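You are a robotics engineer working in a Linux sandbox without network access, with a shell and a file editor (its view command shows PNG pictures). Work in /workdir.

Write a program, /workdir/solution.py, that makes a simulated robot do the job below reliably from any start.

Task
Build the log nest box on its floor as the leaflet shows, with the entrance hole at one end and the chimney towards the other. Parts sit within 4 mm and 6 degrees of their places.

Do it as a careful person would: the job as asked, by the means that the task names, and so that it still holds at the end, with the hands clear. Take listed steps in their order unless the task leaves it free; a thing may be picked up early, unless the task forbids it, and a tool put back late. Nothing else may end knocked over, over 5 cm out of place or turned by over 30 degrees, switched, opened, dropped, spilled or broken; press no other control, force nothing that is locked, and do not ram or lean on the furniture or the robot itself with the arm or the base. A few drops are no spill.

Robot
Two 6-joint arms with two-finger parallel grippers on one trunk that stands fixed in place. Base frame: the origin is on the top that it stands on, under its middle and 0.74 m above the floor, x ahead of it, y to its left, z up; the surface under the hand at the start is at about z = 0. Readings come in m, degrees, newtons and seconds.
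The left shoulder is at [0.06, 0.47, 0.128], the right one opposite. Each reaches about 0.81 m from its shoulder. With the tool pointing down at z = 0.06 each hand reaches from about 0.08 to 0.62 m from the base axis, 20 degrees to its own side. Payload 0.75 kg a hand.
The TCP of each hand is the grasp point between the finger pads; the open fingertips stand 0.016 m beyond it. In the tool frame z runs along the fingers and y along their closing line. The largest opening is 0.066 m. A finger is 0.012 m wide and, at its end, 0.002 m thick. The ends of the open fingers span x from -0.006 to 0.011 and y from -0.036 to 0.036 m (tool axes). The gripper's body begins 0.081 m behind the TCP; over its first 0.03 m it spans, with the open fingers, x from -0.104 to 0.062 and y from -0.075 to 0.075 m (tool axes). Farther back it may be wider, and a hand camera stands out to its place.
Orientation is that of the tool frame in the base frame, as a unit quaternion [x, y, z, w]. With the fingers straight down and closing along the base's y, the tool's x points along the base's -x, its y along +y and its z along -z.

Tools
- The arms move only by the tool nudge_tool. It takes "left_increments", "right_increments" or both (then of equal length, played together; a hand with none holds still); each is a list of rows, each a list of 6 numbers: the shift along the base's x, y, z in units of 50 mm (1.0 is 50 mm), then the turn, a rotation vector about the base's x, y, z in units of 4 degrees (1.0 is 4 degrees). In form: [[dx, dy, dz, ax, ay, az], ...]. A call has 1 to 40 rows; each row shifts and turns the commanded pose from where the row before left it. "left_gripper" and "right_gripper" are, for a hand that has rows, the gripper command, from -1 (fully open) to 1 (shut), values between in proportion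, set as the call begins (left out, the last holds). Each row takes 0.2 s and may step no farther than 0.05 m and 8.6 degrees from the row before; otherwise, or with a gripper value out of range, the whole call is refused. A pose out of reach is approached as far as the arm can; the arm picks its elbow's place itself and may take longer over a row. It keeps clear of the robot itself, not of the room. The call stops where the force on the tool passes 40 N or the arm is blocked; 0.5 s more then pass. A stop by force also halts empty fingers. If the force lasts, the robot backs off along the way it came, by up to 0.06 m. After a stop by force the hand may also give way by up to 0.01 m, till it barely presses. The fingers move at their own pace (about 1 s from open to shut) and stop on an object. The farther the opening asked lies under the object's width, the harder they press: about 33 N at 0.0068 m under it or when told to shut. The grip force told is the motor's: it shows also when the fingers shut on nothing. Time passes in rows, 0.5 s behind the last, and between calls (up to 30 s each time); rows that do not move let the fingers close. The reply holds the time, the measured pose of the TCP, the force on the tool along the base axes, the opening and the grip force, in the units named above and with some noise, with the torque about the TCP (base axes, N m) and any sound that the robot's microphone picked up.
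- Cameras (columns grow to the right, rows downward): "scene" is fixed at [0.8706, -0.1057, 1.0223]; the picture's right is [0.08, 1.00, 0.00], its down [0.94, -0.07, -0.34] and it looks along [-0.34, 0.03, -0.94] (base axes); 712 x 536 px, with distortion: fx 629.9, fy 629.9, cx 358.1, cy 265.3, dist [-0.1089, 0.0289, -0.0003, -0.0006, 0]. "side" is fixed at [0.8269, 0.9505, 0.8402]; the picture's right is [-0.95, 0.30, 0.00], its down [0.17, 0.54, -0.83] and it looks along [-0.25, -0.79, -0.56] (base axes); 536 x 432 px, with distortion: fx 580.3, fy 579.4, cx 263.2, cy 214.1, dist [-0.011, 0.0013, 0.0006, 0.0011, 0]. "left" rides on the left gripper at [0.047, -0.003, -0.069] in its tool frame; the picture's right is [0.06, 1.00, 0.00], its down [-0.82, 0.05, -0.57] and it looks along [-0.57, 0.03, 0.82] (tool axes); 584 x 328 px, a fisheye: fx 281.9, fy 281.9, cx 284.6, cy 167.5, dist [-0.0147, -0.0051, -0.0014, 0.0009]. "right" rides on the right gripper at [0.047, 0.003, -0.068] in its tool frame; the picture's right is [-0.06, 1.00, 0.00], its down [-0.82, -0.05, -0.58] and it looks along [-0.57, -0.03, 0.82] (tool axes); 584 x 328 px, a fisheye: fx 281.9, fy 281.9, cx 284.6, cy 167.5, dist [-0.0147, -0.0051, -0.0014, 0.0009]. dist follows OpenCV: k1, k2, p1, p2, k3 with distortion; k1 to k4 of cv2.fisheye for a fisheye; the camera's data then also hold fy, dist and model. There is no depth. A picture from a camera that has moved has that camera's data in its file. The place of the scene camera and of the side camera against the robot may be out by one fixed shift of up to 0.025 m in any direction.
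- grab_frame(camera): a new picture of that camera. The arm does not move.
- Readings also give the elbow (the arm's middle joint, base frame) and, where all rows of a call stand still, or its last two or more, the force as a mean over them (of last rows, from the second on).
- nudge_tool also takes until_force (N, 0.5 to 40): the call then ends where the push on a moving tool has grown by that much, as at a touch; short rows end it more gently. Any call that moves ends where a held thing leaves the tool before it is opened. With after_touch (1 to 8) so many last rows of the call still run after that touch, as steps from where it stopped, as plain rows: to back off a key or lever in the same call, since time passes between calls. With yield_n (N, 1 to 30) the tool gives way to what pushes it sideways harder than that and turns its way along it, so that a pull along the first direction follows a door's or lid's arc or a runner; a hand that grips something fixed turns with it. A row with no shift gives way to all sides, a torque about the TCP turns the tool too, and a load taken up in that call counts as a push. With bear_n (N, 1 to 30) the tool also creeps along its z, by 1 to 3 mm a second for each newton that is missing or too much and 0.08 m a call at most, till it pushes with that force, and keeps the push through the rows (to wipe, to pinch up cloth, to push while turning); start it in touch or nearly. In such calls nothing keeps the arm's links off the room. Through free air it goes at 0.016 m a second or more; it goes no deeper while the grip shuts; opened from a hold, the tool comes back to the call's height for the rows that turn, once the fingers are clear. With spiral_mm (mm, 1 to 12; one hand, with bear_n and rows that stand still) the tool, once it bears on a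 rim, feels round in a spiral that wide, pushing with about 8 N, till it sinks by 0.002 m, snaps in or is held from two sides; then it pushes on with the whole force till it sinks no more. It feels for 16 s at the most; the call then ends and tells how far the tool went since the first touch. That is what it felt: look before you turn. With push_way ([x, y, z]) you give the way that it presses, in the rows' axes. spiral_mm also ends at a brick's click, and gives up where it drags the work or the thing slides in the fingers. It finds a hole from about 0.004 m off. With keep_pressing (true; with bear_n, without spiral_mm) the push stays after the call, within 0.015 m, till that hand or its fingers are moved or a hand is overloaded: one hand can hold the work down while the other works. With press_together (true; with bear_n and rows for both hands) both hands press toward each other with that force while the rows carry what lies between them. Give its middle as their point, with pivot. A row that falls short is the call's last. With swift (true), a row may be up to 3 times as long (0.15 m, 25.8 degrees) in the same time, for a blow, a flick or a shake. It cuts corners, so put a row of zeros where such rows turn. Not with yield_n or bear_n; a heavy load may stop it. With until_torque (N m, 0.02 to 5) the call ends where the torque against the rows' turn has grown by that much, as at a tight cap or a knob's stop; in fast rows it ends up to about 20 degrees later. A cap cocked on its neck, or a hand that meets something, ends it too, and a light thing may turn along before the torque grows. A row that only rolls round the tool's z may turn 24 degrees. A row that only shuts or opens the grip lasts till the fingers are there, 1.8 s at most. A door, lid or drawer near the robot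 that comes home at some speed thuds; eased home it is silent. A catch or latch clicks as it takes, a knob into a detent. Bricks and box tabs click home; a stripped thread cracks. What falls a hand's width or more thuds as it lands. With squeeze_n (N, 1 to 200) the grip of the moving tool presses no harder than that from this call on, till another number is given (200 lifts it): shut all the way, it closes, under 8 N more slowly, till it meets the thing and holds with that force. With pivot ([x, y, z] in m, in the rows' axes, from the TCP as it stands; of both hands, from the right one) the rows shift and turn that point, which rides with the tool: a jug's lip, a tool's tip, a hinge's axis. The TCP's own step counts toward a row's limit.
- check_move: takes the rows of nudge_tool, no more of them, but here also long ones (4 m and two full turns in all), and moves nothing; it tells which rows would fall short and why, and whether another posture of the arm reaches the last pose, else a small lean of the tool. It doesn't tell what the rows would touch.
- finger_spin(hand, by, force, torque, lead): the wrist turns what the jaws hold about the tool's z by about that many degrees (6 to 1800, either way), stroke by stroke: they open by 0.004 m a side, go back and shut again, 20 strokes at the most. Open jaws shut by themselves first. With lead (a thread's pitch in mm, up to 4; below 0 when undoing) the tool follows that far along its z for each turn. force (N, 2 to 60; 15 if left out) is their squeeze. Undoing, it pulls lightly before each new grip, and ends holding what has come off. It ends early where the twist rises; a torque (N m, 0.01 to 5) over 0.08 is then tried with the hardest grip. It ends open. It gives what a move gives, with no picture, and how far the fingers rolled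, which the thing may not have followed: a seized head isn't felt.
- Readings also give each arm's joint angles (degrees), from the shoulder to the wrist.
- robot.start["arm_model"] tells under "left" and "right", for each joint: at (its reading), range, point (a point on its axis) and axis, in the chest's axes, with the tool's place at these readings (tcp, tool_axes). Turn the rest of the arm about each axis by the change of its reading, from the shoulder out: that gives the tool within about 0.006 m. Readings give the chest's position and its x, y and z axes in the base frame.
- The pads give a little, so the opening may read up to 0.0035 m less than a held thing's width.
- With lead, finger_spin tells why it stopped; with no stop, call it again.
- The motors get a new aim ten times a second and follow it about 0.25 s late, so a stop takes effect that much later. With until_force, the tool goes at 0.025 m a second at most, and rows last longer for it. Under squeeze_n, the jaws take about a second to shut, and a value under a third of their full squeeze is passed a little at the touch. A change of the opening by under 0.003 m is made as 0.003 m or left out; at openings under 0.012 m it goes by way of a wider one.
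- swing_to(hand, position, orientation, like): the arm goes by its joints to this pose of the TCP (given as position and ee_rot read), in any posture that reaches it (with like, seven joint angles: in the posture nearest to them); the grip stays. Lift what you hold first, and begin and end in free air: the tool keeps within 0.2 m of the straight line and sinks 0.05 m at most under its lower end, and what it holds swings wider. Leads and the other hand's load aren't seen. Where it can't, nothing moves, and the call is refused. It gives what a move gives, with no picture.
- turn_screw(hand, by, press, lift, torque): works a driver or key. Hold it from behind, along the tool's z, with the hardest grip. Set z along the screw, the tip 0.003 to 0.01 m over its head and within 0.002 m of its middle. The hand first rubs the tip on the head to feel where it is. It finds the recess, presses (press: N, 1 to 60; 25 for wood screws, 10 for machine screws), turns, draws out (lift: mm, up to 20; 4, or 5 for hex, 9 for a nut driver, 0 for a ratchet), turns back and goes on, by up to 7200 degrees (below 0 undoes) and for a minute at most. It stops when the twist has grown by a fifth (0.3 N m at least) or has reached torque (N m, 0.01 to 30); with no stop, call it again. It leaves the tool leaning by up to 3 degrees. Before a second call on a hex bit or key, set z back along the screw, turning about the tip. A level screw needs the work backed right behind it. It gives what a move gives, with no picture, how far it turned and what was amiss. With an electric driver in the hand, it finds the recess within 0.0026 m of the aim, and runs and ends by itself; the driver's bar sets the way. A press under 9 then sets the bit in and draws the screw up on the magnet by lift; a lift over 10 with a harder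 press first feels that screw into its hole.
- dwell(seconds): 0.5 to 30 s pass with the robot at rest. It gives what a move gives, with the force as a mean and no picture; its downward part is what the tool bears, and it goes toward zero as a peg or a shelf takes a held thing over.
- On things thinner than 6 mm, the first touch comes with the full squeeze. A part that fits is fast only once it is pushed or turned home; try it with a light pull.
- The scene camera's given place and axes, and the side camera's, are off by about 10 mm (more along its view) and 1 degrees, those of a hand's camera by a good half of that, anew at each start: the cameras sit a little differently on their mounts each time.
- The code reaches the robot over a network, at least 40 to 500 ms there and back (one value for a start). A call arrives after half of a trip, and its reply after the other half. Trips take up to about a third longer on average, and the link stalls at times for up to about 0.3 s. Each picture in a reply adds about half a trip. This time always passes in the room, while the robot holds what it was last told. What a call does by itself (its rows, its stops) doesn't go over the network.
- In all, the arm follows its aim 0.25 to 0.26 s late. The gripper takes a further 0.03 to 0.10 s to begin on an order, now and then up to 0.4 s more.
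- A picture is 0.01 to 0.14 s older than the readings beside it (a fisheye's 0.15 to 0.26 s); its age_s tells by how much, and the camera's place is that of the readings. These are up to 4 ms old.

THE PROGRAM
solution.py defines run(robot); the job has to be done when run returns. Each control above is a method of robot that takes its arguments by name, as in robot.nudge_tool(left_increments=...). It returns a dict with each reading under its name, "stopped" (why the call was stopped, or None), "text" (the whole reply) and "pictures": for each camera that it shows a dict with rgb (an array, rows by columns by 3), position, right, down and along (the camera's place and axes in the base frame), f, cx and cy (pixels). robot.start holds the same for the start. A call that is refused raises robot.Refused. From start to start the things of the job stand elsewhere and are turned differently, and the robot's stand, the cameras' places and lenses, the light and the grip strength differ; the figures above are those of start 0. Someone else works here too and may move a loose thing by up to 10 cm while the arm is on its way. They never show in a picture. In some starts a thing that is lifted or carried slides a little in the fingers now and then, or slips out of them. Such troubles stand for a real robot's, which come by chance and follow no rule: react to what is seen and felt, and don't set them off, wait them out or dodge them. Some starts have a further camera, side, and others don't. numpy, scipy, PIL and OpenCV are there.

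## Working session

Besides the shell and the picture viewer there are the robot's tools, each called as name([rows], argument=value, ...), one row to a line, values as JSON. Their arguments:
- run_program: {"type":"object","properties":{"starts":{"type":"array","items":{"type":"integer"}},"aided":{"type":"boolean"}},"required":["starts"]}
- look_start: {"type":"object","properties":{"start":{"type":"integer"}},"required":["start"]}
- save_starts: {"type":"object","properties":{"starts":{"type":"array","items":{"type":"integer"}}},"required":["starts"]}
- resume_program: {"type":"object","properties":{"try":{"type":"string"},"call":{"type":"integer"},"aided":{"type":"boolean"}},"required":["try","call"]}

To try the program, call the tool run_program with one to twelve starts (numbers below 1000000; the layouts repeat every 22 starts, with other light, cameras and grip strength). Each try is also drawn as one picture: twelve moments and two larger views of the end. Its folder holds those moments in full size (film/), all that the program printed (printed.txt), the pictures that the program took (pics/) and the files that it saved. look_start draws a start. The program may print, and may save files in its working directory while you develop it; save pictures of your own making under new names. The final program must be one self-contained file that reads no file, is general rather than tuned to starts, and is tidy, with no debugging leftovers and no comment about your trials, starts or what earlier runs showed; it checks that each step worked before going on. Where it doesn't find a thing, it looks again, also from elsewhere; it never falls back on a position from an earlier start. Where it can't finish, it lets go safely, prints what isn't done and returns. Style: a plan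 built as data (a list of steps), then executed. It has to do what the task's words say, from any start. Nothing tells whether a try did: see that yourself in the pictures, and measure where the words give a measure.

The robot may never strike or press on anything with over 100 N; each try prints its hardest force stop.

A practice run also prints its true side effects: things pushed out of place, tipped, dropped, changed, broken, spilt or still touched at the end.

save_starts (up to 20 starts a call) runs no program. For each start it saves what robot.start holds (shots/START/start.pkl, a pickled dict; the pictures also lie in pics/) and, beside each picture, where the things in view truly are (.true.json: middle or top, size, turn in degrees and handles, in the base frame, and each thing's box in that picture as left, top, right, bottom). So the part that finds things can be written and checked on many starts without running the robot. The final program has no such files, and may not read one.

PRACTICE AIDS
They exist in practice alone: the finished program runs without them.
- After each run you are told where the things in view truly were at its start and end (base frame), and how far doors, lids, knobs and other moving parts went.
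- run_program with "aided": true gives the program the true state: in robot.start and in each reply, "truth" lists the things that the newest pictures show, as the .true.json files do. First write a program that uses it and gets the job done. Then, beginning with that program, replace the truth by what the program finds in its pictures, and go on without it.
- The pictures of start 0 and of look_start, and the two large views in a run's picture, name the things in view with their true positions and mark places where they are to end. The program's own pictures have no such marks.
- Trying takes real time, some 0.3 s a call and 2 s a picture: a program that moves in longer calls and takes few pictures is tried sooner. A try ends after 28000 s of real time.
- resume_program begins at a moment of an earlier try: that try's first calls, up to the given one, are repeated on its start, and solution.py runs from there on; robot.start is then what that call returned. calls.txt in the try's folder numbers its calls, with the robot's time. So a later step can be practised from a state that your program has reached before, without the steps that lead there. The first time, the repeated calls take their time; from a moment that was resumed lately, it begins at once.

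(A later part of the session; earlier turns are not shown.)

```bash
cd /workdir && cat src/c_views.py
```

```text
# ---------------------------------------------------------------- pictures, and fitting poses to them

def likeness(rgb, colour):
    """From 0 to 1: how well pixels suit a colour."""
    red, green, blue = np.moveaxis(np.log(rgb + 4), -1, 0)
    a, b, spread_a, spread_b, dark, light = np.moveaxis(TINTS[colour], -1, 0)
    beyond = np.maximum(0, np.maximum(np.log(dark + 4) - green, green - np.log(light + 4)))
    misfit = ((red - green - a) / spread_a) ** 2 + ((blue - green - b) / spread_b) ** 2 + (beyond / 0.15) ** 2
    return (1 / (1 + misfit / 6) ** 2).astype(np.float32)


def sample(image, pixels):
    where = pixels.reshape(pixels.shape[0], -1, 2).astype(np.float32)
    values = cv2.remap(image, where, None, cv2.INTER_LINEAR, borderMode=cv2.BORDER_REPLICATE)
    return values.reshape(pixels.shape[:-1] + image.shape[2:])


def camera_pose(picture):
    axes = np.column_stack([picture["right"], picture["down"], picture["along"]])
    return pose(picture["position"], Rotation.from_matrix(axes).as_matrix())


class Outline:
    """Points where a picture should show a border between two colours."""

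    def __init__(self, **columns):
        self.__dict__.update(columns)

    def keep(self, chosen):
        return Outline(**{name: column[chosen] for name, column in self.__dict__.items()})


class View:
    """A picture with its lens, the camera's pose in the room, and the robot's parts that are in the way."""

    def __init__(self, picture, balance=1.0):
        self.image = (picture["rgb"] * balance).astype(np.float32)
        self.size = np.array(self.image.shape[1::-1])
        self.focal = np.array([picture["f"], picture.get("fy", picture["f"])])
        self.centre = np.array([picture["cx"], picture["cy"]])
        self.fisheye = picture.get("model") == "fisheye"
        self.lens = np.array(picture.get("dist", np.zeros(5)), float)
        self.T = camera_pose(picture)
        self.riding, self.screens, self.maps = [], [], {}

    def map(self, colour, blur=1.2):
        if (colour, blur) not in self.maps:
            self.maps[colour, blur] = cv2.GaussianBlur(likeness(self.image, colour), (0, 0), blur)
        return self.maps[colour, blur]

    def project(self, local):
        x, y, z = np.moveaxis(local, -1, 0)
        k = self.lens
        if self.fisheye:
            radius = np.maximum(np.hypot(x, y), 1e-9)
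            angle = np.arctan2(radius, z)
            scale = angle * np.polyval([*k[3::-1], 1], angle ** 2) / radius
            return np.stack([x * scale, y * scale], -1) * self.focal + self.centre
        x, y = x / np.maximum(z, MM), y / np.maximum(z, MM)
        r2 = np.minimum(x * x + y * y, 1.0)
        scale = 1 + r2 * (k[0] + r2 * (k[1] + r2 * k[4]))
        flat = [x * scale + 2 * k[2] * x * y + k[3] * (r2 + 2 * x * x), y * scale + k[2] * (r2 + 2 * y * y) + 2 * k[3] * x * y]
        return np.stack(flat, -1) * self.focal + self.centre

    def pixels(self, points):
        return self.project(apply(inverse(self.T), points))

    def holds(self, pixels):
        inside = ((pixels > 3) & (pixels < self.size - 4)).all(-1)
        return inside & (np.linalg.norm(pixels - self.centre, axis=-1) < 275) if self.fisheye else inside

    def rays(self, pixels):
        matrix = np.array([[self.focal[0], 0, self.centre[0]], [0, self.focal[1], self.centre[1]], [0, 0, 1]])
        undistort = cv2.fisheye.undistortPoints if self.fisheye else cv2.undistortPoints
        flat = undistort(np.array(pixels, float).reshape(-1, 1, 2), matrix, self.lens).reshape(-1, 2)
        return unit(np.column_stack([flat, np.ones(len(flat))])) @ self.T[:3, :3].T

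    def cast(self, things, rays):
        in_the_way = self.screens + [Thing(thing.kind, self.T @ thing.T) for thing in self.riding]
        return cast(things + in_the_way, self.T[:3, 3], rays)

    def render(self, things, low, high, stride):
        """A grid of pixels, and the colour and the number of the thing that each should show."""
        pixels = np.stack(np.meshgrid(*map(np.arange, low, high, (stride, stride))), -1)
        _, colour, owner = self.cast(things, self.rays(pixels))
        return pixels, np.where(self.holds(pixels), colour.reshape(pixels.shape[:2]), HIDDEN), owner.reshape(pixels.shape[:2])

    def outline(self, things, spacing=5, subjects=None, blind=(FINGER, HIDDEN)):
        eye, pixel = self.T[:3, 3], 1 / self.focal[0]
        parts = []
        for thing in subjects or things:
            shape, number = thing.shape, things.index(thing)
            towards = apply(inverse(thing.T), eye) - shape.points
            size = np.linalg.norm(towards, axis=1) * pixel
            stride = np.maximum(1, np.round(spacing * size / MM)).astype(int)
            k = np.flatnonzero(((shape.count + stride // 2) % stride == 0) & (shape.inset > 1.2 * size))
            k = k[((towards[k] * shape.front[k]).sum(1) > 0) | ((towards[k] * shape.back[k]).sum(1) > 0)]
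            parts.append((apply(thing.T, shape.points[k]), shape.tangents[k] @ thing.T[:3, :3].T, np.full(len(k), number)))
        point, tangent, owner = map(np.concatenate, zip(*parts))
        ray = unit(point - eye)
        line = Outline(point=point, tangent=tangent, owner=owner, ray=ray, depth=np.linalg.norm(point - eye, axis=1),
                       pixel=self.pixels(point), side=unit(np.cross(ray, tangent)) * pixel)
        line = line.keep(self.holds(line.pixel) & (ray @ self.T[:3, 2] > 0.3))

        def beside(step):
            found = self.cast(things, np.vstack([line.ray - step * line.side, line.ray + step * line.side]))
            return [column.reshape(2, -1) for column in found]

        depth, (line.before, line.after), owner = beside(0.02)
        in_shadow = (owner[0] != owner[1]) & (depth.max(0) < line.depth + 1.2 * MM)
        line = line.keep((depth.min(0) > line.depth - 0.7 * MM) & (line.before != line.after) & ~in_shadow
                         & ~np.isin(line.before, blind) & ~np.isin(line.after, blind))
        _, (before, after), _ = beside(2.5)
        line = line.keep((before == line.before) & (after == line.after))
        along = unit(self.pixels(line.point + 1e-5 * line.tangent) - line.pixel)
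        normal = along[:, ::-1] * (-1, 1)
        stretch = ((self.pixels(line.point + 0.01 * line.side * line.depth[:, None]) - line.pixel) * normal).sum(1) / 0.01
        line.normal = normal * np.sign(stretch)[:, None]
        line.pull = line.side * (np.abs(stretch) / line.depth / pixel ** 2)[:, None]
        return line

    def measure(self, line, reach):
        """How many pixels beside each point its border truly lies, and how far to trust that."""
        if not len(line.pixel):
            return np.zeros(0), np.zeros(0)
        steps = np.arange(-reach - 3, reach + 4)
        across = line.pixel[:, None] + steps[:, None] * line.normal[:, None]
        along = line.normal[:, None, ::-1] * (1, -1)
        profile = sum(sample(self.image, across + k * along) for k in (-1, 0, 1)) / 3
        before, after = (profile[:, :-6] + profile[:, 1:-5]) / 2, (profile[:, 5:-1] + profile[:, 6:]) / 2
        suits = 1.0
        for rgb, own, other in (before, line.before[:, None], line.after[:, None]), (after, line.after[:, None], line.before[:, None]):
            suits = suits * np.where(own == ANY, 1 - 0.9 * likeness(rgb, other), likeness(rgb, own))
        change = unit(after - before)
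        slope = profile[:, 2:] - profile[:, :-2]
        early, here, late = ((slope[:, k:k + 2 * reach + 1] * change).sum(2) for k in (1, 2, 3))
        score = np.sqrt(suits) * np.minimum(here / 40, 1) * ((here >= early) & (here > late) & (suits > 0.02))
        score = score * np.exp(-0.5 * (steps[3:-3] / (reach + 1)) ** 2)
        row, best = np.arange(len(score)), score.argmax(1)
        window = (profile[row[:, None], best[:, None] + np.arange(7)] * change[row, best][:, None]).sum(2)
        rise = np.maximum(np.diff(window, axis=1), 0) ** 2
        offset = best - reach + rise @ (np.arange(6) - 2.5) / (rise.sum(1) + 1e-6)
        return offset, np.minimum(1, 2.5 * score[row, best]) * (score[row, best] > 0.06)


@dataclass
class Tie:
    """What is known beforehand: the item's pose is near offset, taken from the base's pose if there is a base."""
    item: object
    offset: np.ndarray
    doubt: np.ndarray
    base: object = None

    def rows(self, columns):
        J = np.zeros((6, 6 * len(columns)))
        J[:, columns[self.item]] = np.eye(6)
        expected = self.offset if self.base is None else self.base.T @ self.offset
        if self.base in columns:
            J[:, columns[self.base]] = -np.eye(6)
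            J[:3, columns[self.base]][:, 3:] = cross_matrix(expected[:3, 3] - self.base.T[:3, 3])
        scale = np.linalg.inv(np.linalg.cholesky(self.doubt))
        return scale @ J, scale @ gap(expected, self.item.T)


class Support:
    """How well a fit is borne out: by what share of the outline, in all and for the worst way of sliding."""

    def __init__(self, normals, found, doubt):
        self.expected, self.found, self.doubt = len(found), found.sum(), doubt
        self.share = self.found / (self.expected + 2)
        self.weakest = eigh(*(part.T @ part + 3 * np.eye(3) for part in (normals[found], normals)), eigvals_only=True)[0]
        self.good = self.found >= 8 and self.share > 0.4 and self.weakest > 0.3
        self.poor = self.expected >= 15 and (self.share < 0.33 or self.weakest < 0.22)


def edge_rows(view, things, line, columns):
    """How the outline moves in the picture when the camera or a thing moves."""
    J = np.zeros((len(line.pixel), 6 * len(columns)))
    for item, own, sign in [(view, slice(None), -1)] + [(thing, line.owner == n, 1) for n, thing in enumerate(things)]:
        if item in columns:
            J[own, columns[item]] = sign * np.hstack([line.pull[own], np.cross(line.point[own] - item.T[:3, 3], line.pull[own])])
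    return J


def solve(J, offset, trust, prior, wanted, reach):
    """The step that suits most of the measured offsets, its covariance, and which offsets it suits."""
    step = np.zeros(J.shape[1])
    for tolerance in reach, reach / 2, max(reach / 4, 0.5), max(reach / 4, 0.5):
        weighted = J.T * (trust / (1 + ((offset - J @ step) / tolerance) ** 2))
        doubt = np.linalg.inv(weighted @ J + prior.T @ prior)
        step = doubt @ (weighted @ offset + prior.T @ wanted)
    return step, doubt, (trust > 0) & (np.abs(offset - J @ step) < 1.2)


def fit(views, things, ties, reaches, subjects=None):
    """Moves the tied cameras and things until their outlines lie on the borders in the pictures."""
    columns = {tie.item: slice(6 * n, 6 * n + 6) for n, tie in enumerate(ties)}
    for reach in reaches:
        lines = [view.outline(things, 5 if reach < 6 else 8, subjects) for view in views]
        offset, trust = map(np.concatenate, zip(*(view.measure(line, reach) for view, line in zip(views, lines))))
        J = np.vstack([edge_rows(view, things, line, columns) for view, line in zip(views, lines)])
        prior, wanted = map(np.concatenate, zip(*(tie.rows(columns) for tie in ties)))
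        step, doubt, found = solve(J, offset, trust, prior, wanted, reach)
        for item, column in columns.items():
            item.T = moved(item.T, step[column])
    owner = np.concatenate([line.owner for line in lines])
    source = np.repeat(np.arange(len(views)), [len(line.owner) for line in lines])
    normals = unit(np.vstack([line.pull for line in lines]))
    return {item: Support(normals[numbers == n], found[numbers == n], doubt[columns[item], columns[item]])
            for group, numbers in ((things, owner), (views, source)) for n, item in enumerate(group) if item in columns}


def best_motion(views, lines, colours, stack, blur):
    """The motion of the outlines after which the colours suit their own sides best and the opposite ones least."""
    score = np.zeros(len(stack))
    for view, line in zip(views, lines):
        line = line.keep(np.isin(line.before, colours) | np.isin(line.after, colours))
        line = line.keep(slice(None, None, 1 + len(line.pixel) // 150))
        pixels = view.pixels(line.point @ stack[:, :3, :3].transpose(0, 2, 1) + stack[:, None, :3, 3])
        for colour in colours:
            inward = (1 + blur) * line.normal * (1.0 * (line.after == colour) - (line.before == colour))[:, None]
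            own = inward.any(1)
            if own.any():
                inside, outside = (sample(view.map(colour, blur), pixels[:, own] + k * inward[own]) for k in (1, -1))
                score += (inside - outside).sum(1)
    return stack[score.argmax()]


def search(views, things, item, doubt, count, riders=()):
    """Tries poses that the doubt allows for a camera, or a thing with its riders, ever nearer to the best one so far."""
    random = np.random.default_rng(0)
    for scale, blur, number in (1.3, 3, count), (0.45, 2, count // 4), (0.15, 1.2, count // 4):
        steps = random.normal(size=(number, 6)) @ np.linalg.cholesky(doubt).T * scale
        steps[0] = 0
        stack = motions(item.T[:3, 3], steps)
        if item in views:
            item.T = inverse(best_motion([item], [item.outline(things, 9)], [RED, PINE, SLATE], stack, blur)) @ item.T
        else:
            colours = [colour for colour in set(item.shape.colours) if colour < ANY]
            motion = best_motion(views, [view.outline(things, 5, [item, *riders]) for view in views], colours, stack, blur)
            for thing in item, *riders:
                thing.T = motion @ thing.T


def find_mount(shots, mount):
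    """The camera's pose on its hand, from the fingers' outlines in pictures with known openings."""
    hand, views = shift(z=1), [view for view, _ in shots]

    def outlines(camera):
        for view, width in shots:
            view.T = camera
            yield view.outline(gripper(hand, width), 8, blind=(HIDDEN,))

    shifts = np.array(list(itertools.product(*[np.arange(-16, 17, 2) * MM] * 3, [0], [0], [0])))
    camera = inverse(best_motion(views, list(outlines(hand @ mount)), [FINGER], motions(np.zeros(3), shifts), 2)) @ hand @ mount
    prior = np.linalg.inv(np.linalg.cholesky(spread(8, 0.7)))
    for reach in 6, 4, 3, 2, 2:
        lines = list(outlines(camera))
        offset, trust = map(np.concatenate, zip(*(view.measure(line, reach) for view, line in zip(views, lines))))
        J = np.vstack([edge_rows(view, [], line, {view: slice(6)}) for view, line in zip(views, lines)])
        camera = moved(camera, solve(J, offset, trust, prior, prior @ gap(hand @ mount, camera), reach)[0])
    return inverse(hand) @ camera
```

```bash
cd /workdir && cat src/d_finding.py src/e_arm.py
```

```text
# ---------------------------------------------------------------- finding things in a picture

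BOARD_TOP = 12 * MM
FEET = {"log": 0.8 * MM, "ridge pole": 0.4 * MM}
CELL = 3 * MM
AREA = np.stack(np.meshgrid(np.arange(0.06, 0.86, CELL), np.arange(-0.8, 0.8, CELL), indexing="ij"), -1)

# The ways in which each kind of thing can lie.
UPRIGHT, TIPPED = np.eye(4), turn("x", 90)
RESTS = {kind: [UPRIGHT] for kind in ("board", "leaflet", "floor", "roof")}
RESTS.update({kind: [UPRIGHT, TIPPED] for kind in ("log", "plain gable", "entrance gable", "ridge pole", "chimney")})
ROLLS = {"log": [("x", 0), ("x", 90)], "ridge pole": [("x", 0), ("x", 90)], "chimney": [("x", 0), ("x", 90), ("y", 90)]}


def white_balance(rgb):
    """The gains that give the board, seen round the red parts, its usual colour."""
    rgb = cv2.blur(rgb.astype(np.float32), (3, 3))
    red = cv2.morphologyEx(np.uint8(rgb[..., 0] > 1.75 * rgb[..., 1] + 8), cv2.MORPH_OPEN, np.ones((4, 4)))
    away = cv2.distanceTransform(1 - red, cv2.DIST_L2, 3)
    around = rgb[(away > 6) & (away < 16)]
    around = around[(around[:, 0] > 1.08 * around[:, 1]) & (around[:, 0] < 1.6 * around[:, 1])]
    return BOARD_RGB / np.median(around, axis=0) if len(around) > 200 else np.ones(3)


def levelled(T):
    """The pose after the least turn that sets one of its axes upright."""
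    axis = T[:3, np.abs(T[2, :3]).argmax()]
    return moved(T, [0, 0, 0, *np.cross(axis, (0, 0, np.sign(axis[2])))])


def lay(thing, board):
    """Lowers a thing on to the board or the table. Tells whether it is sure to lie level there."""
    corners = apply(thing.T, thing.shape.corners)
    on_board = np.zeros(9, bool)
    if board is not None:
        local = apply(inverse(board.T), np.vstack([corners, thing.middle]))
        on_board = (np.abs(local[:, :2]) < board.shape.high[:2]).all(1)
    thing.T = shift(z=BOARD_TOP * on_board[-1] + FEET.get(thing.kind, 0) - corners[:, 2].min()) @ thing.T
    level = on_board.all() or not on_board.any() or thing.kind in ("floor", "leaflet")
    thing.doubt = spread((10, 10, 0.3), (0.15, 0.15, 5)) if level else spread((10, 10, 3), (2, 2, 5))
    return level


def probes(kind, rest):
    """Groups of points on a lying thing that show one colour, and groups beside it that lack its main colour."""
    thing = Thing(kind, rest)
    corners = apply(rest, thing.shape.corners)
    low, high = corners.min(0), corners.max(0)
    xs, ys = (np.linspace(a + 4 * MM, b - 4 * MM, int(np.clip((b - a) / (6 * MM), 3, 25)) | 1) for a, b in zip(low[:2], high[:2]))
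    eye = np.array([0, 0, 100.0])
    rays = unit(np.array([(x, y, 0) for x in xs for y in ys]) - eye)
    depth, colours, owner = cast([thing], eye, rays)
    points = (eye + rays * depth[:, None] + (0, 0, BOARD_TOP * (kind not in ("board", "leaflet")) - low[2]))[owner == 0]
    colours = colours[owner == 0]
    groups = [(colour, True, points[(colours == colour) & ((points[:, 0] > 0) == half)])
              for colour in set(colours) if colour < ANY for half in (False, True)]
    for outward in np.vstack([np.eye(3)[:2], -np.eye(3)[:2]]):
        rim = points[points @ outward > (points @ outward).max() - MM]
        groups.append((np.bincount(colours[colours < ANY]).argmax(), False, rim + outward * (12 * MM + (high - low).max() / 60)))
    most = 18 if (high - low).max() < 0.3 else 90
    return [(colour, shows, np.random.default_rng(0).permutation(group)[:most if shows else most // 3])
            for colour, shows, group in groups if len(group)]


def sightings(view, known, kind, rest, board):
    """Poses at which the colours that the known things leave unexplained suit this kind of thing, best first."""
    _, colour, owner = view.render(known, (0, 0), view.size, 2)
    taken = cv2.resize(np.float32((owner >= 0) & (colour != BOARD) | np.isin(colour, (FINGER, HIDDEN))), tuple(view.size))
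    groups, margin, maps = probes(kind, rest), int(0.55 / CELL), {}

    def seen_from_above(colour, level):
        if (colour, level) not in maps:
            pixels = view.pixels(np.dstack([AREA, np.full(AREA.shape[:2], level * 6 * MM)]))
            free = (1 - sample(taken, pixels)) * view.holds(pixels)
            maps[colour, level] = np.pad(free * sample(view.map(colour), pixels) + (1 - free) * 0.2, margin, constant_values=0.2)
        return maps[colour, level]

    score, yaw = np.zeros((2, *AREA.shape[:2]), np.float32)
    for degrees in range(-30, 31, 3) if kind == "leaflet" else range(-180, 180, 5):
        product = 1.0
        for colour, shows, points in groups:
            cells = np.round(apply(turn("z", degrees), points) / (CELL, CELL, 6 * MM)).astype(int) + (margin, margin, 0)
            mean = sum(seen_from_above(colour, k)[i:i + len(score), j:j + score.shape[1]] for i, j, k in cells) / len(cells)
            product *= mean if shows else 1 - 0.7 * mean
        yaw[product > score] = degrees
        score = np.maximum(score, product)
    score **= 1 / (len(groups) - 4)
    if board is not None:
        outside = (np.abs((AREA - board.T[:2, 3]) @ board.T[:2, :2]) - board.shape.high[:2]).max(2)
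        score *= np.clip(1.2 - outside / 0.3, 0, 1)
    while score.max() > 0.15:
        i, j = np.unravel_index(score.argmax(), score.shape)
        yield score[i, j], shift(*AREA[i, j]) @ turn("z", yaw[i, j]) @ rest
        score[max(i - 6, 0):i + 7, max(j - 6, 0):j + 7] = 0


def refine(views, known, thing, board):
    """Fits a roughly placed thing to the pictures and tells how well they bear it out."""
    lay(thing, board)
    degrees = 0.7 / np.linalg.norm(thing.shape.high - thing.shape.low)
    search(views, known + [thing], thing, spread((6, 6, 0.01), (0.01, 0.01, degrees)), 1200)
    lay(thing, board)
    return fit(views, known + [thing], [Tie(thing, thing.T, thing.doubt)], (3, 2, 2), [thing])[thing]


def find(view, known, kind, count, board, rests=(UPRIGHT,), least=0.35):
    """Up to count things of a kind that the picture shows besides the known ones."""
    tried, found = [], []
    for rest in rests:
        own = []
        for score, T in sightings(view, known, kind, rest, board):
            if len(own) == count + 4:
                break
            if all(np.linalg.norm((other.T - T)[:2, 3]) > 30 * MM for share, _, other in own if share > 0.5):
                thing = Thing(kind, T)
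                own.append((refine([view], known, thing, board).share, score, thing))
        tried += own
    for share, score, thing in sorted(tried, key=lambda entry: -entry[0] * entry[1]):
        core = apply(thing.T, 0.7 * thing.shape.skin) + 0.3 * thing.middle - 0.3 * thing.T[:3, 3]
        overlaps = any(other.shape.clearance(apply(inverse(other.T), core), MM) < -MM for other in known + found if other is not board)
        if share > least and len(found) < count and not overlaps:
            found.append(thing)
    return found


def agreement(views, things, thing, colour):
    """How well the pixels where a thing should show a colour suit that colour."""
    values = [np.full(20, 0.3)]
    for view in views:
        box = view.pixels(apply(thing.T, thing.shape.corners))
        low, high = np.maximum(box.min(0), 0), np.minimum(box.max(0), view.size)
        if (high - low > 2).all():
            pixels, colours, owner = view.render(things, low, high, 1.5)
            values.append(sample(view.map(colour), pixels)[(colours == colour) & (owner == things.index(thing))])
    return np.concatenate(values).mean()


# ---------------------------------------------------------------- an arm: where it truly is, and how to get it elsewhere

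class Trouble(Exception):
    """Something did not go as meant."""


PINCH = np.array([2.9, 0, 10]) * MM
FULL_WIDTH = 66 * MM
SHOULDER, WRIST = np.eye(6, dtype=bool)[1], np.arange(6) > 2

# For each joint: how far it sags for each unit of weight on it, how far friction holds it back without and for each
# unit of weight, how all that drifts with the posture, and how it scatters from move to move.
SAG, PLAY, BINDING, DRIFT, SCATTER = np.array([
    (0, 0.15, 0.17, 0.86, 0.4, 0), (0.3, 0.05, 0.92, 0.07, 0.05, 0.28), (0, 0.1, -0.12, 0, 0, 0),
    (0.06, 0.1, 0.1, 0.05, 0.05, 0.06), (0.07, 0.13, 0.12, 0.17, 0.19, 0.18)]) * DEG

# What separates the true pose from the readings: the joints' zeros, their give under the arm's weight,
# the places of the base and of the tool, and a rest that holds only near the present posture.
ZEROS, GIVE, BASE, TOOL, REST = (slice(n, n + 6) for n in range(0, 30, 6))
ERRORS = np.repeat([2.2 * DEG, 2.2 * DEG, 0.3 * DEG, 0.6 * DEG, 20 * MM, 0.7 * DEG, MM, 0.5 * DEG, 1.2 * MM, 0.3 * DEG], 3)


def tool_pose(x, y, z, yaw=0, lean=0):
    return shift(x, y, z) @ turn("z", yaw) @ turn("y", 180 - lean)


def weight(q):
    """What each joint bears of the arm's own weight."""
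    (s, s3, s4), (c, c3, c4) = (f([q[1] + q[2], q[3], q[4]]) for f in (np.sin, np.cos))
    elbow = 3.7 * s + 0.8 * (s * c4 + c * c3 * s4)
    return np.array([0, 6 * np.sin(q[1]) + elbow, elbow, -0.8 * s * s3 * s4, 0.8 * (c * s4 + s * c3 * c4), 0])


class Arm:
    def __init__(self, robot, side):
        self.robot, self.side = robot, side
        start = robot.start
        model, chest = start["arm_model"][side], np.array(start["chest position"])
        points = np.vstack([np.array(model["point"])[[1, 3, 5]], model["tcp"]]) + chest
        self.shoulder, self.lengths = points[0], np.linalg.norm(np.diff(points, axis=0), axis=1)
        self.q = self.inverse_kinematics(pose(points[3], np.transpose(model["tool_axes"])))
        self.signs = np.sign((self.jacobian(self.q, chest)[3:].T * np.delete(model["axis"], 2, 0)).sum(1))
        self.zeros = self.q - self.signs * np.delete(model["at"], 2) * DEG
        limits = np.sort(self.zeros + self.signs * np.delete(model["range"], 2, 0).T * DEG, axis=0)
        self.low, self.high = limits[0] + 3 * DEG, limits[1] - 3 * DEG
        self.low[[1, 2, 4]] = -25 * DEG, 17 * DEG, 12 * DEG
        self.width = start[f"{side}_width"]
        self.mount = self.read_mount = inverse(self.read_pose(start)) @ camera_pose(start["pictures"][side])
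        self.error, self.doubt = np.zeros(len(ERRORS)), np.diag(ERRORS ** 2)
        # Each joint sags from its aim and stops short of it by its play. The aim itself is known only by reckoning.
        self.aim = self.inverse_kinematics(shift(z=8 * MM) @ levelled(self.read_pose(start)))
        self.drag = np.array([np.zeros(6), SAG, PLAY])
        self.drag_doubt = np.diag(np.concatenate([[2 * MM] * 3, [0.25 * DEG] * 3, DRIFT, 0.15 * SAG, DRIFT + 0.1 * PLAY]) ** 2)
        self.load = self.grip = self.thickness = None

    def read_pose(self, reading):
        return pose(reading[f"{self.side}_position"], Rotation.from_quat(reading[f"{self.side}_ee_rot"]).as_matrix())

    def frames(self, q):
        frame, frames = pose(self.shoulder), []
        for axis, angle, length in zip("zyyzyz", q / DEG, (0, 0, self.lengths[0], self.lengths[1], 0, self.lengths[2])):
            frame = frame @ shift(z=length) @ turn(axis, angle)
            frames.append(frame)
        return frames

    def inverse_kinematics(self, T):
        upper, fore, tool = self.lengths
        wrist = T[:3, 3] - tool * T[:3, 2] - self.shoulder
        span = np.linalg.norm(wrist)
        if not 0.1 < span < upper + fore:
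            return None
        waist, slope = np.arctan2(wrist[1], wrist[0]), np.arctan2(np.hypot(*wrist[:2]), wrist[2])
        first = slope - np.arccos((upper ** 2 + span ** 2 - fore ** 2) / (2 * upper * span))
        second = slope + np.arccos((fore ** 2 + span ** 2 - upper ** 2) / (2 * fore * span))
        M = turn("y", -second / DEG) @ turn("z", -waist / DEG) @ T
        return np.array([waist, first, second - first, np.arctan2(M[1, 2], M[0, 2]),
                         np.arccos(np.clip(M[2, 2], -1, 1)), np.arctan2(M[2, 1], -M[2, 0])])

    def jacobian(self, q, point):
        frames = self.frames(q)
        axes = np.array([frame[:3, k] for frame, k in zip(frames, (2, 1, 1, 2, 1, 2))])
        return np.hstack([np.cross(axes, point - np.array(frames)[:, :3, 3]), axes]).T

    @staticmethod
    def bend(q, error):
        """How far the joints truly stand from their readings."""
        return error[ZEROS] + error[GIVE] * (weight(q) - (0, 6, 3, 0, 0, 0))

    def tool(self, q=None, error=None):
        """Where the tool truly is at these readings."""
        q, error = self.q if q is None else q, self.error if error is None else error
        chain = self.frames(q + self.bend(q, error))[-1]
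        return moved(moved(np.eye(4), error[BASE]) @ chain @ moved(np.eye(4), error[TOOL]), error[REST])

    def joints_for(self, T):
        """The readings at which the tool truly has this pose, or None if it is out of reach."""
        base, tool = (inverse(moved(np.eye(4), self.error[part])) for part in (BASE, TOOL))
        true = self.inverse_kinematics(base @ moved(T, -self.error[REST]) @ tool)
        if true is None:
            return None
        return true - self.bend(true - self.bend(true, self.error), self.error)

    def strain(self, q):
        """How awkward a posture is; infinite beyond the joints' limits."""
        if q is None or (q < self.low).any() or (q > self.high).any():
            return np.inf
        spare = np.minimum(np.minimum(q - self.low, self.high - q) / DEG, 26)
        return 0.25 * ((30 / (spare + 4) - 1) ** 2).sum() + 0.05 * (q[3] ** 2 + q[5] ** 2)

    def body(self, q=None, width=None):
        """The fingers, the palm and the two links."""
        q = self.q if q is None else q
        base, frames = moved(np.eye(4), self.error[BASE]), self.frames(q + self.bend(q, self.error))
        links = [Thing("upper arm", base @ frames[1]), Thing("forearm", base @ frames[2])]
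        return gripper(self.tool(q), self.width if width is None else width) + links

    def raised(self, q, height):
        """The posture in which the shoulder alone has lifted the tool by that height."""
        lever = self.tool(q)[:3, 3] - self.shoulder - self.error[BASE][:3]
        radius = lever[0] * np.cos(q[0]) + lever[1] * np.sin(q[0])
        rise = np.arcsin(np.clip((lever[2] + height) / np.hypot(radius, lever[2]), -1, 0.9)) - np.arctan2(lever[2], radius)
        return q - SHOULDER * rise

    def withdrawn(self, height):
        """The posture in which the open fingers have left what was between them."""
        back = self.joints_for(self.tool() @ shift(z=-height))
        return back if abs(self.tool()[2, 1]) > 0.3 and back is not None else self.raised(self.q, height)

    def has_lost_load(self):
        return self.load is not None and self.width < 0.6 * self.thickness

    # -- learning from the hand's camera

    def camera(self):
        """The camera's expected pose, and how that depends on the errors."""
        T = self.tool() @ self.mount
        steps = np.eye(len(ERRORS)) * 1e-5
        return T, np.array([gap(self.tool(error=self.error + step) @ self.mount, T) for step in steps]).T / 1e-5

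    def camera_doubt(self):
        H = self.camera()[1]
        return H @ self.doubt @ H.T

    def learn(self, seen, doubt_left):
        """Takes in where a fit has put the camera."""
        for _ in range(3):
            T, H = self.camera()
            before = H @ self.doubt @ H.T
            gain = self.doubt @ H.T @ np.linalg.inv(before)
            self.error = self.error + gain @ gap(seen, T)
        left = np.linalg.inv(np.linalg.inv(doubt_left + spread(0.2, 0.05)) + 1e-3 * np.linalg.inv(before))
        self.doubt = self.doubt - gain @ (before - left) @ gain.T

    def forget(self, share, upset=0):
        """Lets that share of what is known about the rest lapse, and allows for an upset of so many times its size."""
        keep = np.ones(len(ERRORS))
        keep[REST] = 1 - share
        self.error = self.error * keep
        self.doubt = self.doubt * np.outer(keep, keep) + np.diag((1 - keep ** 2) * ERRORS ** 2)
        self.doubt[REST, REST] += np.diag((upset * ERRORS[REST]) ** 2)

    def note(self, T, q):
        """Takes in a new reading of the tool's pose together with the joint angles, which are rounded differently."""
        chain = self.frames(q)[-1]
        J = self.jacobian(q, chain[:3, 3]) * 0.05 * DEG
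        q = q + 0.05 * DEG * J.T @ np.linalg.solve(J @ J.T + spread(0.1, 0.06), gap(T, chain))
        self.forget(1 - np.exp(-np.linalg.norm(q - self.q) / (60 * DEG) - 0.01))
        self.q = q
        if self.load:
            self.load.T = self.tool() @ self.grip

    # -- moving

    def send(self, rows, **options):
        reply = self.robot.nudge_tool(**{f"{self.side}_increments": np.round(rows, 6).tolist()}, **options)
        self.note(self.read_pose(reply), self.zeros + self.signs * np.delete(reply[f"{self.side}_joint angles"], 2) * DEG)
        self.width = reply[f"{self.side}_width"]
        if reply["stopped"]:
            self.aim = self.q
            self.drag_doubt[:6, :6] += spread(3, 0.5)
            raise Trouble(f"the {self.side} arm was stopped: {reply['stopped']}")

    def rows_to(self, aim, pace):
        """Rows that take the joints to a new aim, easing in and out."""
        for count in itertools.count(2):
            speed = np.minimum(1, np.minimum(np.arange(count) + 0.6, count - 0.6 - np.arange(count)) / 2.5)
            path = [self.frames(self.aim + share * (aim - self.aim))[-1] for share in np.cumsum([0, *speed]) / speed.sum()]
            steps = np.array([gap(after, before) for before, after in zip(path, path[1:])])
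            if (np.linalg.norm(steps.reshape(-1, 2, 3), axis=2) < pace * np.array([45 * MM, 8.2 * DEG])).all():
                self.aim = aim
                return list(steps / np.repeat([50 * MM, 4 * DEG], 3))

    def move(self, *goals, pace=1.0, touching=False, opening=None):
        """Takes the readings through these postures, allowing for sag and play. Idle joints rest in the middle of their play."""
        options = {} if opening is None else {f"{self.side}_gripper": 1 - 2 * opening / FULL_WIDTH}
        start, way, rows = self.q, np.zeros(6), []
        for before, goal in zip((start,) + goals, goals):
            way = np.where(np.abs(goal - before) > 0.02 * DEG, np.sign(goal - before), way)
            sag, play = self.sag_and_play(goal)
            rows += self.rows_to(goal - sag + way * play, pace) + [np.zeros(6)]
        for first in range(0, len(rows), 40):
            self.send(rows[first:first + 40], **options)
        if not touching:
            self.learn_drag(goals[-1], way, min(1, np.linalg.norm(goals[-1] - start) / (40 * DEG)))

    def sag_and_play(self, q):
        return self.drag[0] + self.drag[1] * weight(q), np.maximum(0, self.drag[2] + BINDING * np.abs(weight(q)))

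    def learn_drag(self, goal, way, change):
        """Corrects the aim, the sag and the play by how far the joints that moved or slipped have missed their goal."""
        self.drag_doubt[6:, 6:] += np.diag(np.outer([0.2 + change, 0, 0.1 + 0.4 * change], DRIFT).ravel() ** 2)
        miss = self.q - goal
        slip = 0.5 * np.sign(miss) * (way == 0) * ~WRIST * (np.abs(miss) > 0.15 * DEG)
        moving = way + slip != 0
        T = self.frames(self.aim)[-1]
        from_pose = np.linalg.inv(self.jacobian(self.aim, T[:3, 3])) @ block_diag(np.eye(3), T[:3, :3])
        H = np.hstack([from_pose, np.eye(6), np.diag(weight(goal)), -np.diag(way + slip)])[moving]
        scatter = np.diag(((1 + 0.5 * change + 2 * np.abs(slip)) * SCATTER)[moving] ** 2)
        gain = self.drag_doubt @ H.T @ np.linalg.inv(H @ self.drag_doubt @ H.T + scatter)
        step = (gain @ np.clip(miss + slip * self.sag_and_play(goal)[1], -DEG, DEG)[moving]).reshape(4, 6)
        self.aim, self.drag = self.aim + from_pose @ step[0], self.drag + step[1:]
        self.drag_doubt = self.drag_doubt - gain @ H @ self.drag_doubt

    def set_opening(self, opening, **options):
        self.send([np.zeros(6)], **{f"{self.side}_gripper": 1 - 2 * opening / FULL_WIDTH}, **options)

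    def fewest_moves(self, T, point, tolerance, choices=((0, 0), (1, 0), (0, 1), (1, 1))):
        """A posture near enough to a pose, at a point, that leaves the waist and the elbow as they stand if it can."""
        exact = self.joints_for(T)
        if exact is None:
            raise Trouble(f"the {self.side} arm cannot reach that far")
        J = self.jacobian(exact + self.bend(exact, self.error), point - self.error[BASE][:3]) / tolerance[:, None]
        scatter = (np.linalg.norm(J, axis=0) * SCATTER) ** 2
        options = []
        for waist, elbow in choices:
            free = np.array([waist, 1, elbow, 1, 1, 1], bool)
            off = (self.q - exact) * ~free
            off[free] = -np.linalg.lstsq(J[:, free], J @ off, rcond=None)[0]
            options.append((((J @ off) ** 2).sum() + scatter @ free, np.where(free, exact + off, self.q)))
        return min(options, key=lambda option: option[0])[1]

    def poise(self, T, point, tolerance, height):
        """Brings the tool to that height, from where shoulder and wrist can lower it to a pose. Tells how far it had to go."""
        start = self.tool()
        for _ in range(4):
            above = self.raised(self.fewest_moves(T, point, tolerance), height)
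            if (np.abs(above - self.q) < np.array([0.01, 0.35, 0.01, 0.7, 0.7, 1]) * DEG).all():
                break
            self.move(np.where(SHOULDER & (np.abs(above - self.q) < 0.35 * DEG), self.q, above), pace=0.4)
        return distance(self.tool(), start)[0]

    def descend(self, T, point, tolerance, pace):
        """Trims the wrist and then lowers the tool to a pose by the shoulder."""
        goal = self.fewest_moves(T, point, tolerance, [(0, 0)])
        self.move(np.where(WRIST, goal, self.q), goal, pace=pace, touching=True)
```

```bash
cd /workdir && cat src/f_bench.py
```

```text
# ---------------------------------------------------------------- the bench: what lies where, and free ways through it

STOCK = {"board": 1, "floor": 1, "roof": 1, "log": 12, "leaflet": 1, "plain gable": 2, "ridge pole": 1, "chimney": 1}
TABLE = Thing("table", np.eye(4))
SURE = spread((1, 1, 0.3), (0.15, 0.15, 0.5))
JUST_LET_GO = spread(2, 2)


class Bench:
    def __init__(self, robot):
        self.robot = robot
        self.arms = [Arm(robot, "left"), Arm(robot, "right")]
        self.things, self.built, self.missing = [], [], dict(STOCK)
        self.cameras = [camera for camera in ("scene", "side") if camera in robot.start["pictures"]]
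        self.balance, self.fixed, self.album = {}, {}, []

    def other(self, arm):
        return self.arms[arm is self.arms[0]]

    def the(self, kind):
        return next((thing for thing in self.things if thing.kind == kind), None)

    def holder(self, thing):
        return next((arm for arm in self.arms if arm.load is thing), None)

    def lying(self, *but):
        return [thing for thing in self.things if thing not in but and not self.holder(thing)]

    def loose(self):
        return [thing for thing in self.lying(*self.built) if thing.kind not in ("board", "leaflet", "floor")]

    def nearest_first(self, point):
        return sorted(self.arms, key=lambda arm: np.linalg.norm(arm.shoulder - point))

    # -- pictures

    def grab(self, camera):
        return self.robot.grab_frame(camera=camera)["pictures"][camera]

    def fixed_view(self, camera):
        picture = self.grab(camera)
        if camera not in self.balance:
            self.balance[camera] = white_balance(picture["rgb"])
        view = View(picture, self.balance[camera])
        view.screens = [part for arm in self.arms for part in arm.body() + [Thing("base", pose(arm.shoulder))]]
        if camera in self.fixed:
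            view.T = self.fixed[camera]
        elif self.things:
            tie = Tie(view, view.T, spread(25, 1.2))
            search([view], self.things, view, tie.doubt, 20000)
            fit([view], self.things, [tie], (6, 4, 3, 2, 2))
            self.fixed[camera] = view.T
        return view

    def hand_view(self, arm, picture, q):
        arm.note(camera_pose(picture) @ inverse(arm.read_mount), q)
        view = View(picture, self.balance[arm.side])
        view.T = arm.tool() @ arm.mount
        view.riding, view.screens = gripper(inverse(arm.mount), arm.width)[:2], self.other(arm).body()
        return view

    def look(self, *arms):
        """Takes a picture with each of these hands and fits all poses to them. Tells how well each thing is borne out."""
        support = self.adjust({arm: self.hand_view(arm, self.grab(arm.side), arm.q) for arm in arms})
        if any(support[thing].poor and support[thing].expected > 30 for thing in self.loose() + [self.the("floor")]):
            self.glance()
        return support

    def tie(self, thing, views, slack):
        arm, floor = self.holder(thing), self.the("floor")
        if arm in views:
            tool = arm.tool()
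            A = carried(thing.T[:3, 3] - apply(tool, PINCH))
            doubt = A @ spread((2, 0.4, 2), (2, 3, 0.8), tool[:3, :3]) @ A.T
            return Tie(thing, inverse(arm.mount) @ arm.grip, doubt * slack ** 2, views[arm])
        if thing in self.built and thing is not floor:
            return Tie(thing, inverse(floor.T) @ thing.T, thing.doubt * slack ** 2, floor)
        return Tie(thing, thing.T, (spread(3, 2) if arm else thing.doubt) + (slack > 1) * spread((8, 8, 0), (0, 0, 5)))

    def adjust(self, views):
        pictures, before = list(views.values()), {thing: thing.T for thing in self.things}
        ties = {thing: self.tie(thing, views, 1) for thing in self.things}
        slack = {thing: self.tie(thing, views, 3) for thing in self.things}
        for upset in False, True:
            for thing, T in before.items():
                thing.T = T
            for arm, view in views.items():
                view.T = arm.tool() @ arm.mount
                ties[view] = Tie(view, view.T, arm.camera_doubt())
                if upset or np.trace(ties[view].doubt[3:, 3:]) > (1.5 * DEG) ** 2:
                    search([view], self.lying(), view, ties[view].doubt, 20000)
                    if arm.load:
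                        arm.load.T = view.T @ ties[arm.load].offset
            support = fit(pictures, self.things, list(ties.values()), (9, 5, 3, 2, 2))
            if all(support[view].expected < 60 or support[view].share > 0.4 for view in pictures) or upset:
                break
            for arm in views:
                arm.forget(0, 4)
        doubtful = [thing for thing in self.things if support[thing].poor]
        if doubtful:
            for thing in doubtful:
                ties[thing] = slack[thing]
                search(pictures, self.things, thing, ties[thing].doubt, 4000)
            support = fit(pictures, self.things, list(ties.values()), (6, 4, 2, 2))
        self.take_in(views, support, before)
        return support

    def take_in(self, views, support, before):
        """Keeps what a fit has borne out, and undoes the rest."""
        floor = self.the("floor")
        shifted = floor.T @ inverse(before[floor]) if floor and support[floor].good else np.eye(4)
        for arm, view in views.items():
            if not support[view].poor:
                arm.learn(view.T, support[view].doubt)
            if arm.load and support[arm.load].good:
                arm.grip = arm.mount @ inverse(view.T) @ arm.load.T
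        for thing in self.things:
            arm = self.holder(thing)
            if arm:
                thing.T = arm.tool() @ arm.grip
            elif not support[thing].good:
                thing.T = shifted @ before[thing] if thing in self.built else before[thing]
            elif thing in self.built and thing is not floor:
                thing.doubt = spread((0.7, 0.7, 0.5), 0.5)
            else:
                self.settle(thing, support[thing].doubt)
        self.album = self.album[-15:] + list(views.values())

    def settle(self, thing, doubt):
        """Takes a thing that lies level to rest exactly so."""
        resting = Thing(thing.kind, levelled(thing.T))
        level = lay(resting, self.the("board"))
        metres, degrees = distance(resting.T, thing.T)
        if level and metres < 2 * MM and degrees < 2.5:
            thing.T, thing.doubt = resting.T, SURE + doubt * np.outer(*[(1, 1, 0, 0, 0, 1)] * 2)
        else:
            thing.doubt = spread(1, 0.7) + doubt

    # -- finding what is missing

    def lose(self, thing):
        self.things.remove(thing)
        self.missing[thing.kind] = self.missing.get(thing.kind, 0) + 1

    def seek(self, view, kinds=None, any_way_up=True):
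        for kind in kinds or self.missing:
            if self.missing[kind]:
                found = find(view, self.things, kind, self.missing[kind], self.the("board"), RESTS[kind][:1 + any_way_up])
                self.things += found
                self.missing[kind] -= len(found)

    def glance(self, camera="scene"):
        """Checks with a fixed camera that the things still lie where they did, and looks for those that don't."""
        view = self.fixed_view(camera)
        before = {thing: thing.T for thing in self.things}
        support = fit([view], self.things, [Tie(view, view.T, spread(3, 0.2))] + [Tie(t, t.T, spread(1.5, 1)) for t in before], (3, 2))
        self.fixed[camera] = view.T
        for thing, T in before.items():
            thing.T = T
        if support[self.the("floor")].poor:
            self.follow_box(view)
        suspects = [thing for thing in self.loose() if support[thing].poor]
        while suspects:
            known = [thing for thing in self.things if thing not in suspects]
            thing = suspects.pop()
            for found in find(view, known, thing.kind, 1, self.the("board"), RESTS[thing.kind], 0.45):
                thing.T, thing.doubt = found.T, found.doubt
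        self.seek(view)

    def follow_box(self, view):
        """Finds the floor, with all that is built on it, after it has been pushed elsewhere."""
        floor = self.the("floor")
        box = [floor] + [thing for thing in self.built if thing is not floor]
        before = {thing: thing.T for thing in box}
        search([view], self.things, floor, spread((45, 45, 0.01), (0.01, 0.01, 12)), 60000, box[1:])
        support = fit([view], self.things, [self.tie(thing, {}, 3) for thing in box[:1]] + [
            Tie(thing, inverse(before[floor]) @ before[thing], SURE, floor) for thing in box[1:]], (3, 2, 2), box)
        if support[floor].share > 0.5:
            floor.doubt = spread((10, 10, 0.3), (0.15, 0.15, 5))
        else:
            for thing, T in before.items():
                thing.T = T

    def peer(self, point, distance=0.24):
        """Looks at a point from above with the nearest free hand that can."""
        for arm in self.nearest_first(point):
            postures = [] if arm.load else list(self.viewpoints(arm, point, (distance, distance + 0.08), (45, 60, 75), 50 * MM))
            if postures:
                self.travel(arm, min(postures, key=lambda q: arm.strain(q) + 2 * (arm.tool(q) @ arm.mount)[2, 2]), FULL_WIDTH)
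                return self.look(arm)
        return None

    def inspect(self):
        """Takes a close look at each thing that is only roughly placed."""
        for thing in self.loose() + [self.the("floor")]:
            if thing.doubt[0, 0] > (4 * MM) ** 2:
                support = self.peer(thing.middle)
                if support and thing.kind != "floor" and self.roll(thing, self.album[-1:]).poor:
                    self.lose(thing)
                elif support and thing.kind == "roof":
                    self.turn_roof(self.album[-1:])
                thing.doubt = np.minimum(thing.doubt, spread(3, 3))

    def hunt(self, kind):
        """Looks for a missing thing with the fixed cameras, and then with the hands' from all over the table."""
        for arm in self.arms:
            self.park(arm)
        for camera in self.cameras:
            if self.missing[kind]:
                self.glance(camera)
        for x, y in itertools.product((0, 0.2, -0.2), (0, 0.3, -0.3, 0.55, -0.55)):
            if self.missing[kind] and self.peer(apply(self.the("board").T, np.array([x, y, 0])), 0.3):
                self.seek(self.album[-1], [kind])
        self.inspect()

    def shows(self, views, thing, colour, **changes):
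        variant = replace(thing, **changes)
        return agreement(views, [variant if other is thing else other for other in self.things], variant, colour)

    def roll(self, thing, views):
        """Settles on which of its sides a thing lies, and tells how well the pictures bear that out."""
        known = [other for other in self.things if other is not thing]
        variants = [replace(thing, T=thing.T @ turn(axis, degrees)) for axis, degrees in ROLLS.get(thing.kind, [("x", 0)])]
        support, best = max(((refine(views, known, variant, self.the("board")), variant) for variant in variants), key=lambda pair: pair[0].share)
        thing.T = best.T @ turn("x", 180 * (best.T[2, 2] < -0.5))
        return support

    def turn_roof(self, views):
        """Settles at which end of the roof its peg stands."""
        roof = self.the("roof")
        roof.T = max((roof.T, roof.T @ turn("z", 180)), key=lambda T: self.shows(views, roof, PINE, T=T))

    def first_sight(self):
        """Finds the things with the scene camera, whose height and tilt are fitted to their known sizes."""
        view = self.fixed_view("scene")
        self.seek(view, ("board", "floor", "roof", "log"), False)
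        if self.things:
            fit([view], self.things, [Tie(view, view.T, spread(20, 1.2))] + [Tie(t, t.T, t.doubt) for t in self.things], (6, 4, 3, 2, 2))
        self.fixed["scene"] = view.T
        self.seek(view, ("leaflet", "log", "ridge pole", "chimney"), False)
        self.seek(view)
        for thing in self.things:
            thing.doubt = np.minimum(thing.doubt, spread(3, 2))

    def calibrate(self, arm):
        """Looks over the arm's side of the board from several postures, to learn where its camera and tool truly are."""
        board, floor = self.the("board"), self.the("floor")
        end = min((apply(board.T, np.array([0, y, BOARD_TOP])) for y in (-0.33, 0.33)), key=lambda p: np.linalg.norm(p - arm.shoulder))
        shots, postures = [], []
        for share, opening in (0.35, 66), (0, 40), (0.4, 24), (0.8, 66), (1, 44):
            free = self.viewpoints(arm, floor.middle + share * (end - floor.middle), (0.3, 0.38), (45, 60, 75), 70 * MM)
            if postures:
                free = sorted(free, key=lambda q: arm.strain(q) - min(np.minimum(np.abs(q - old), 0.8).sum() for old in postures))
            else:
                free = sorted(free, key=lambda q: arm.strain(q) + 3 * (arm.tool(q) @ arm.mount)[2, 2])
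            for q in free[:1]:
                self.travel(arm, q, opening * MM)
                shots.append((self.grab(arm.side), arm.width))
                postures.append(arm.q)
        balances = [white_balance(picture["rgb"]) for picture, _ in shots]
        self.balance[arm.side] = np.median(balances, axis=0)
        mounts = [inverse(arm.frames(q)[-1]) @ camera_pose(picture) for (picture, _), q in zip(shots, postures)]
        arm.read_mount = moved(mounts[0], np.mean([gap(mount, mounts[0]) for mount in mounts], axis=0))
        arm.mount = find_mount([(View(picture, self.balance[arm.side]), width) for picture, width in shots], arm.read_mount)
        for (picture, arm.width), q in zip(shots, postures):
            self.adjust({arm: self.hand_view(arm, picture, q)})

    # -- free postures and ways

    def room(self, arm, q, opening=None, most=40 * MM):
        """How much room the arm and its load have in that posture. Its links need less, the other arm is given more."""
        other, body = self.other(arm), arm.body(q, opening)
        hand, links = body[:3] + ([Thing(arm.load.kind, arm.tool(q) @ arm.grip)] if arm.load else []), body[3:]
        most = clearance(hand, self.lying() + [TABLE], most)
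        most = min(most, 3 * clearance(links, self.lying(), most / 3))
        return min(most, clearance(hand + links, other.body() + [other.load] * bool(other.load), most + 10 * MM) - 10 * MM)

    def viewpoints(self, arm, point, distances, elevations, room):
        """Free postures in which the hand's camera sees a point beside the fingertips."""
        away = point - arm.shoulder
        for azimuth, elevation, far, flip in itertools.product((-70, -35, 0, 35, 70), elevations, distances, (0, 180)):
            sight = tool_pose(*point, np.arctan2(away[1], away[0]) / DEG + azimuth, 90 - elevation) @ shift(z=-far) @ turn("z", flip)
            q = arm.joints_for(sight @ turn("y", 18) @ pose(-arm.mount[:3, 3]))
            if arm.strain(q) < 1.5 and self.room(arm, q, FULL_WIDTH, room) > room - MM:
                yield q

    def way(self, arm, goal, opening):
        """Postures that lead to the goal: up by the shoulder, across and down, if need be after backing out along the fingers."""
        opening = max(opening or 0, arm.width)

        def clear(a, b, room):
            count = 2 + int(np.abs(b - a) @ (0.6, 0.6, 0.4, 0.2, 0.2, 0.12) / (20 * MM))
            return room <= 0 or all(self.room(arm, q, opening, room + MM) >= room for q in np.linspace(a, b, count))

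        def exits(q):
            room, back = min(self.room(arm, q, opening), 12 * MM) - 6 * MM, arm.joints_for(arm.tool(q) @ shift(z=-80 * MM))
            return [(q, room)] + ([(back, max(room, 6 * MM))] if arm.strain(back) < np.inf and clear(q, back, room) else [])

        for margin, *ends in itertools.product((20 * MM, 12 * MM), exits(arm.q), exits(goal)):
            for level in 0, 0.08, 0.11, 0.14, 0.18, 0.22, 0.27, 0.33, 0.40, 0.47:
                tops = [arm.raised(q, level - arm.tool(q)[2, 3]) if level > arm.tool(q)[2, 3] else q for q, _ in ends]
                if clear(*tops, margin) and all(clear(q, top, room) for (q, room), top in zip(ends, tops)):
                    way = [arm.q, ends[0][0], *tops, ends[1][0], goal]
                    return [q for last, q in zip(way, way[1:]) if q is not last]
        return None

    def travel(self, arm, goal, opening=None, make_room=True):
        other = self.other(arm)
        make_room = make_room and not other.load
        way = None if make_room and self.apart(arm, goal) < 35 * MM else self.way(arm, goal, opening)
        if way is None and make_room:
            self.park(other, False)
            way = self.way(arm, goal, opening)
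        if way is None and not np.array_equal(goal, self.parked(arm)):
            self.park(arm, False)
            way = self.way(arm, goal, opening)
        if way is None:
            raise Trouble(f"the {arm.side} arm finds no free way")
        arm.move(*way, opening=opening)

    def apart(self, arm, q):
        """How near the arm comes to the other one in that posture, or a little below it."""
        return min(clearance(arm.body(arm.raised(q, rise)), self.other(arm).body()) for rise in (0, -50 * MM))

    @staticmethod
    def parked(arm):
        outward = np.sign(arm.shoulder[1]) * 40
        return arm.inverse_kinematics(shift(*arm.shoulder[:2]) @ turn("z", outward) @ tool_pose(0.31, 0, 0.28, lean=10))

    def park(self, arm, make_room=True):
        if np.abs(arm.q - self.parked(arm)).max() > 3 * DEG:
            self.travel(arm, self.parked(arm), make_room=make_room)

    def survey(self):
        for arm in self.arms:
            arm.move(arm.raised(arm.q, 80 * MM), self.parked(arm), opening=FULL_WIDTH)
        self.first_sight()
        for arm in self.arms:
            self.calibrate(arm)
            self.park(arm)
```

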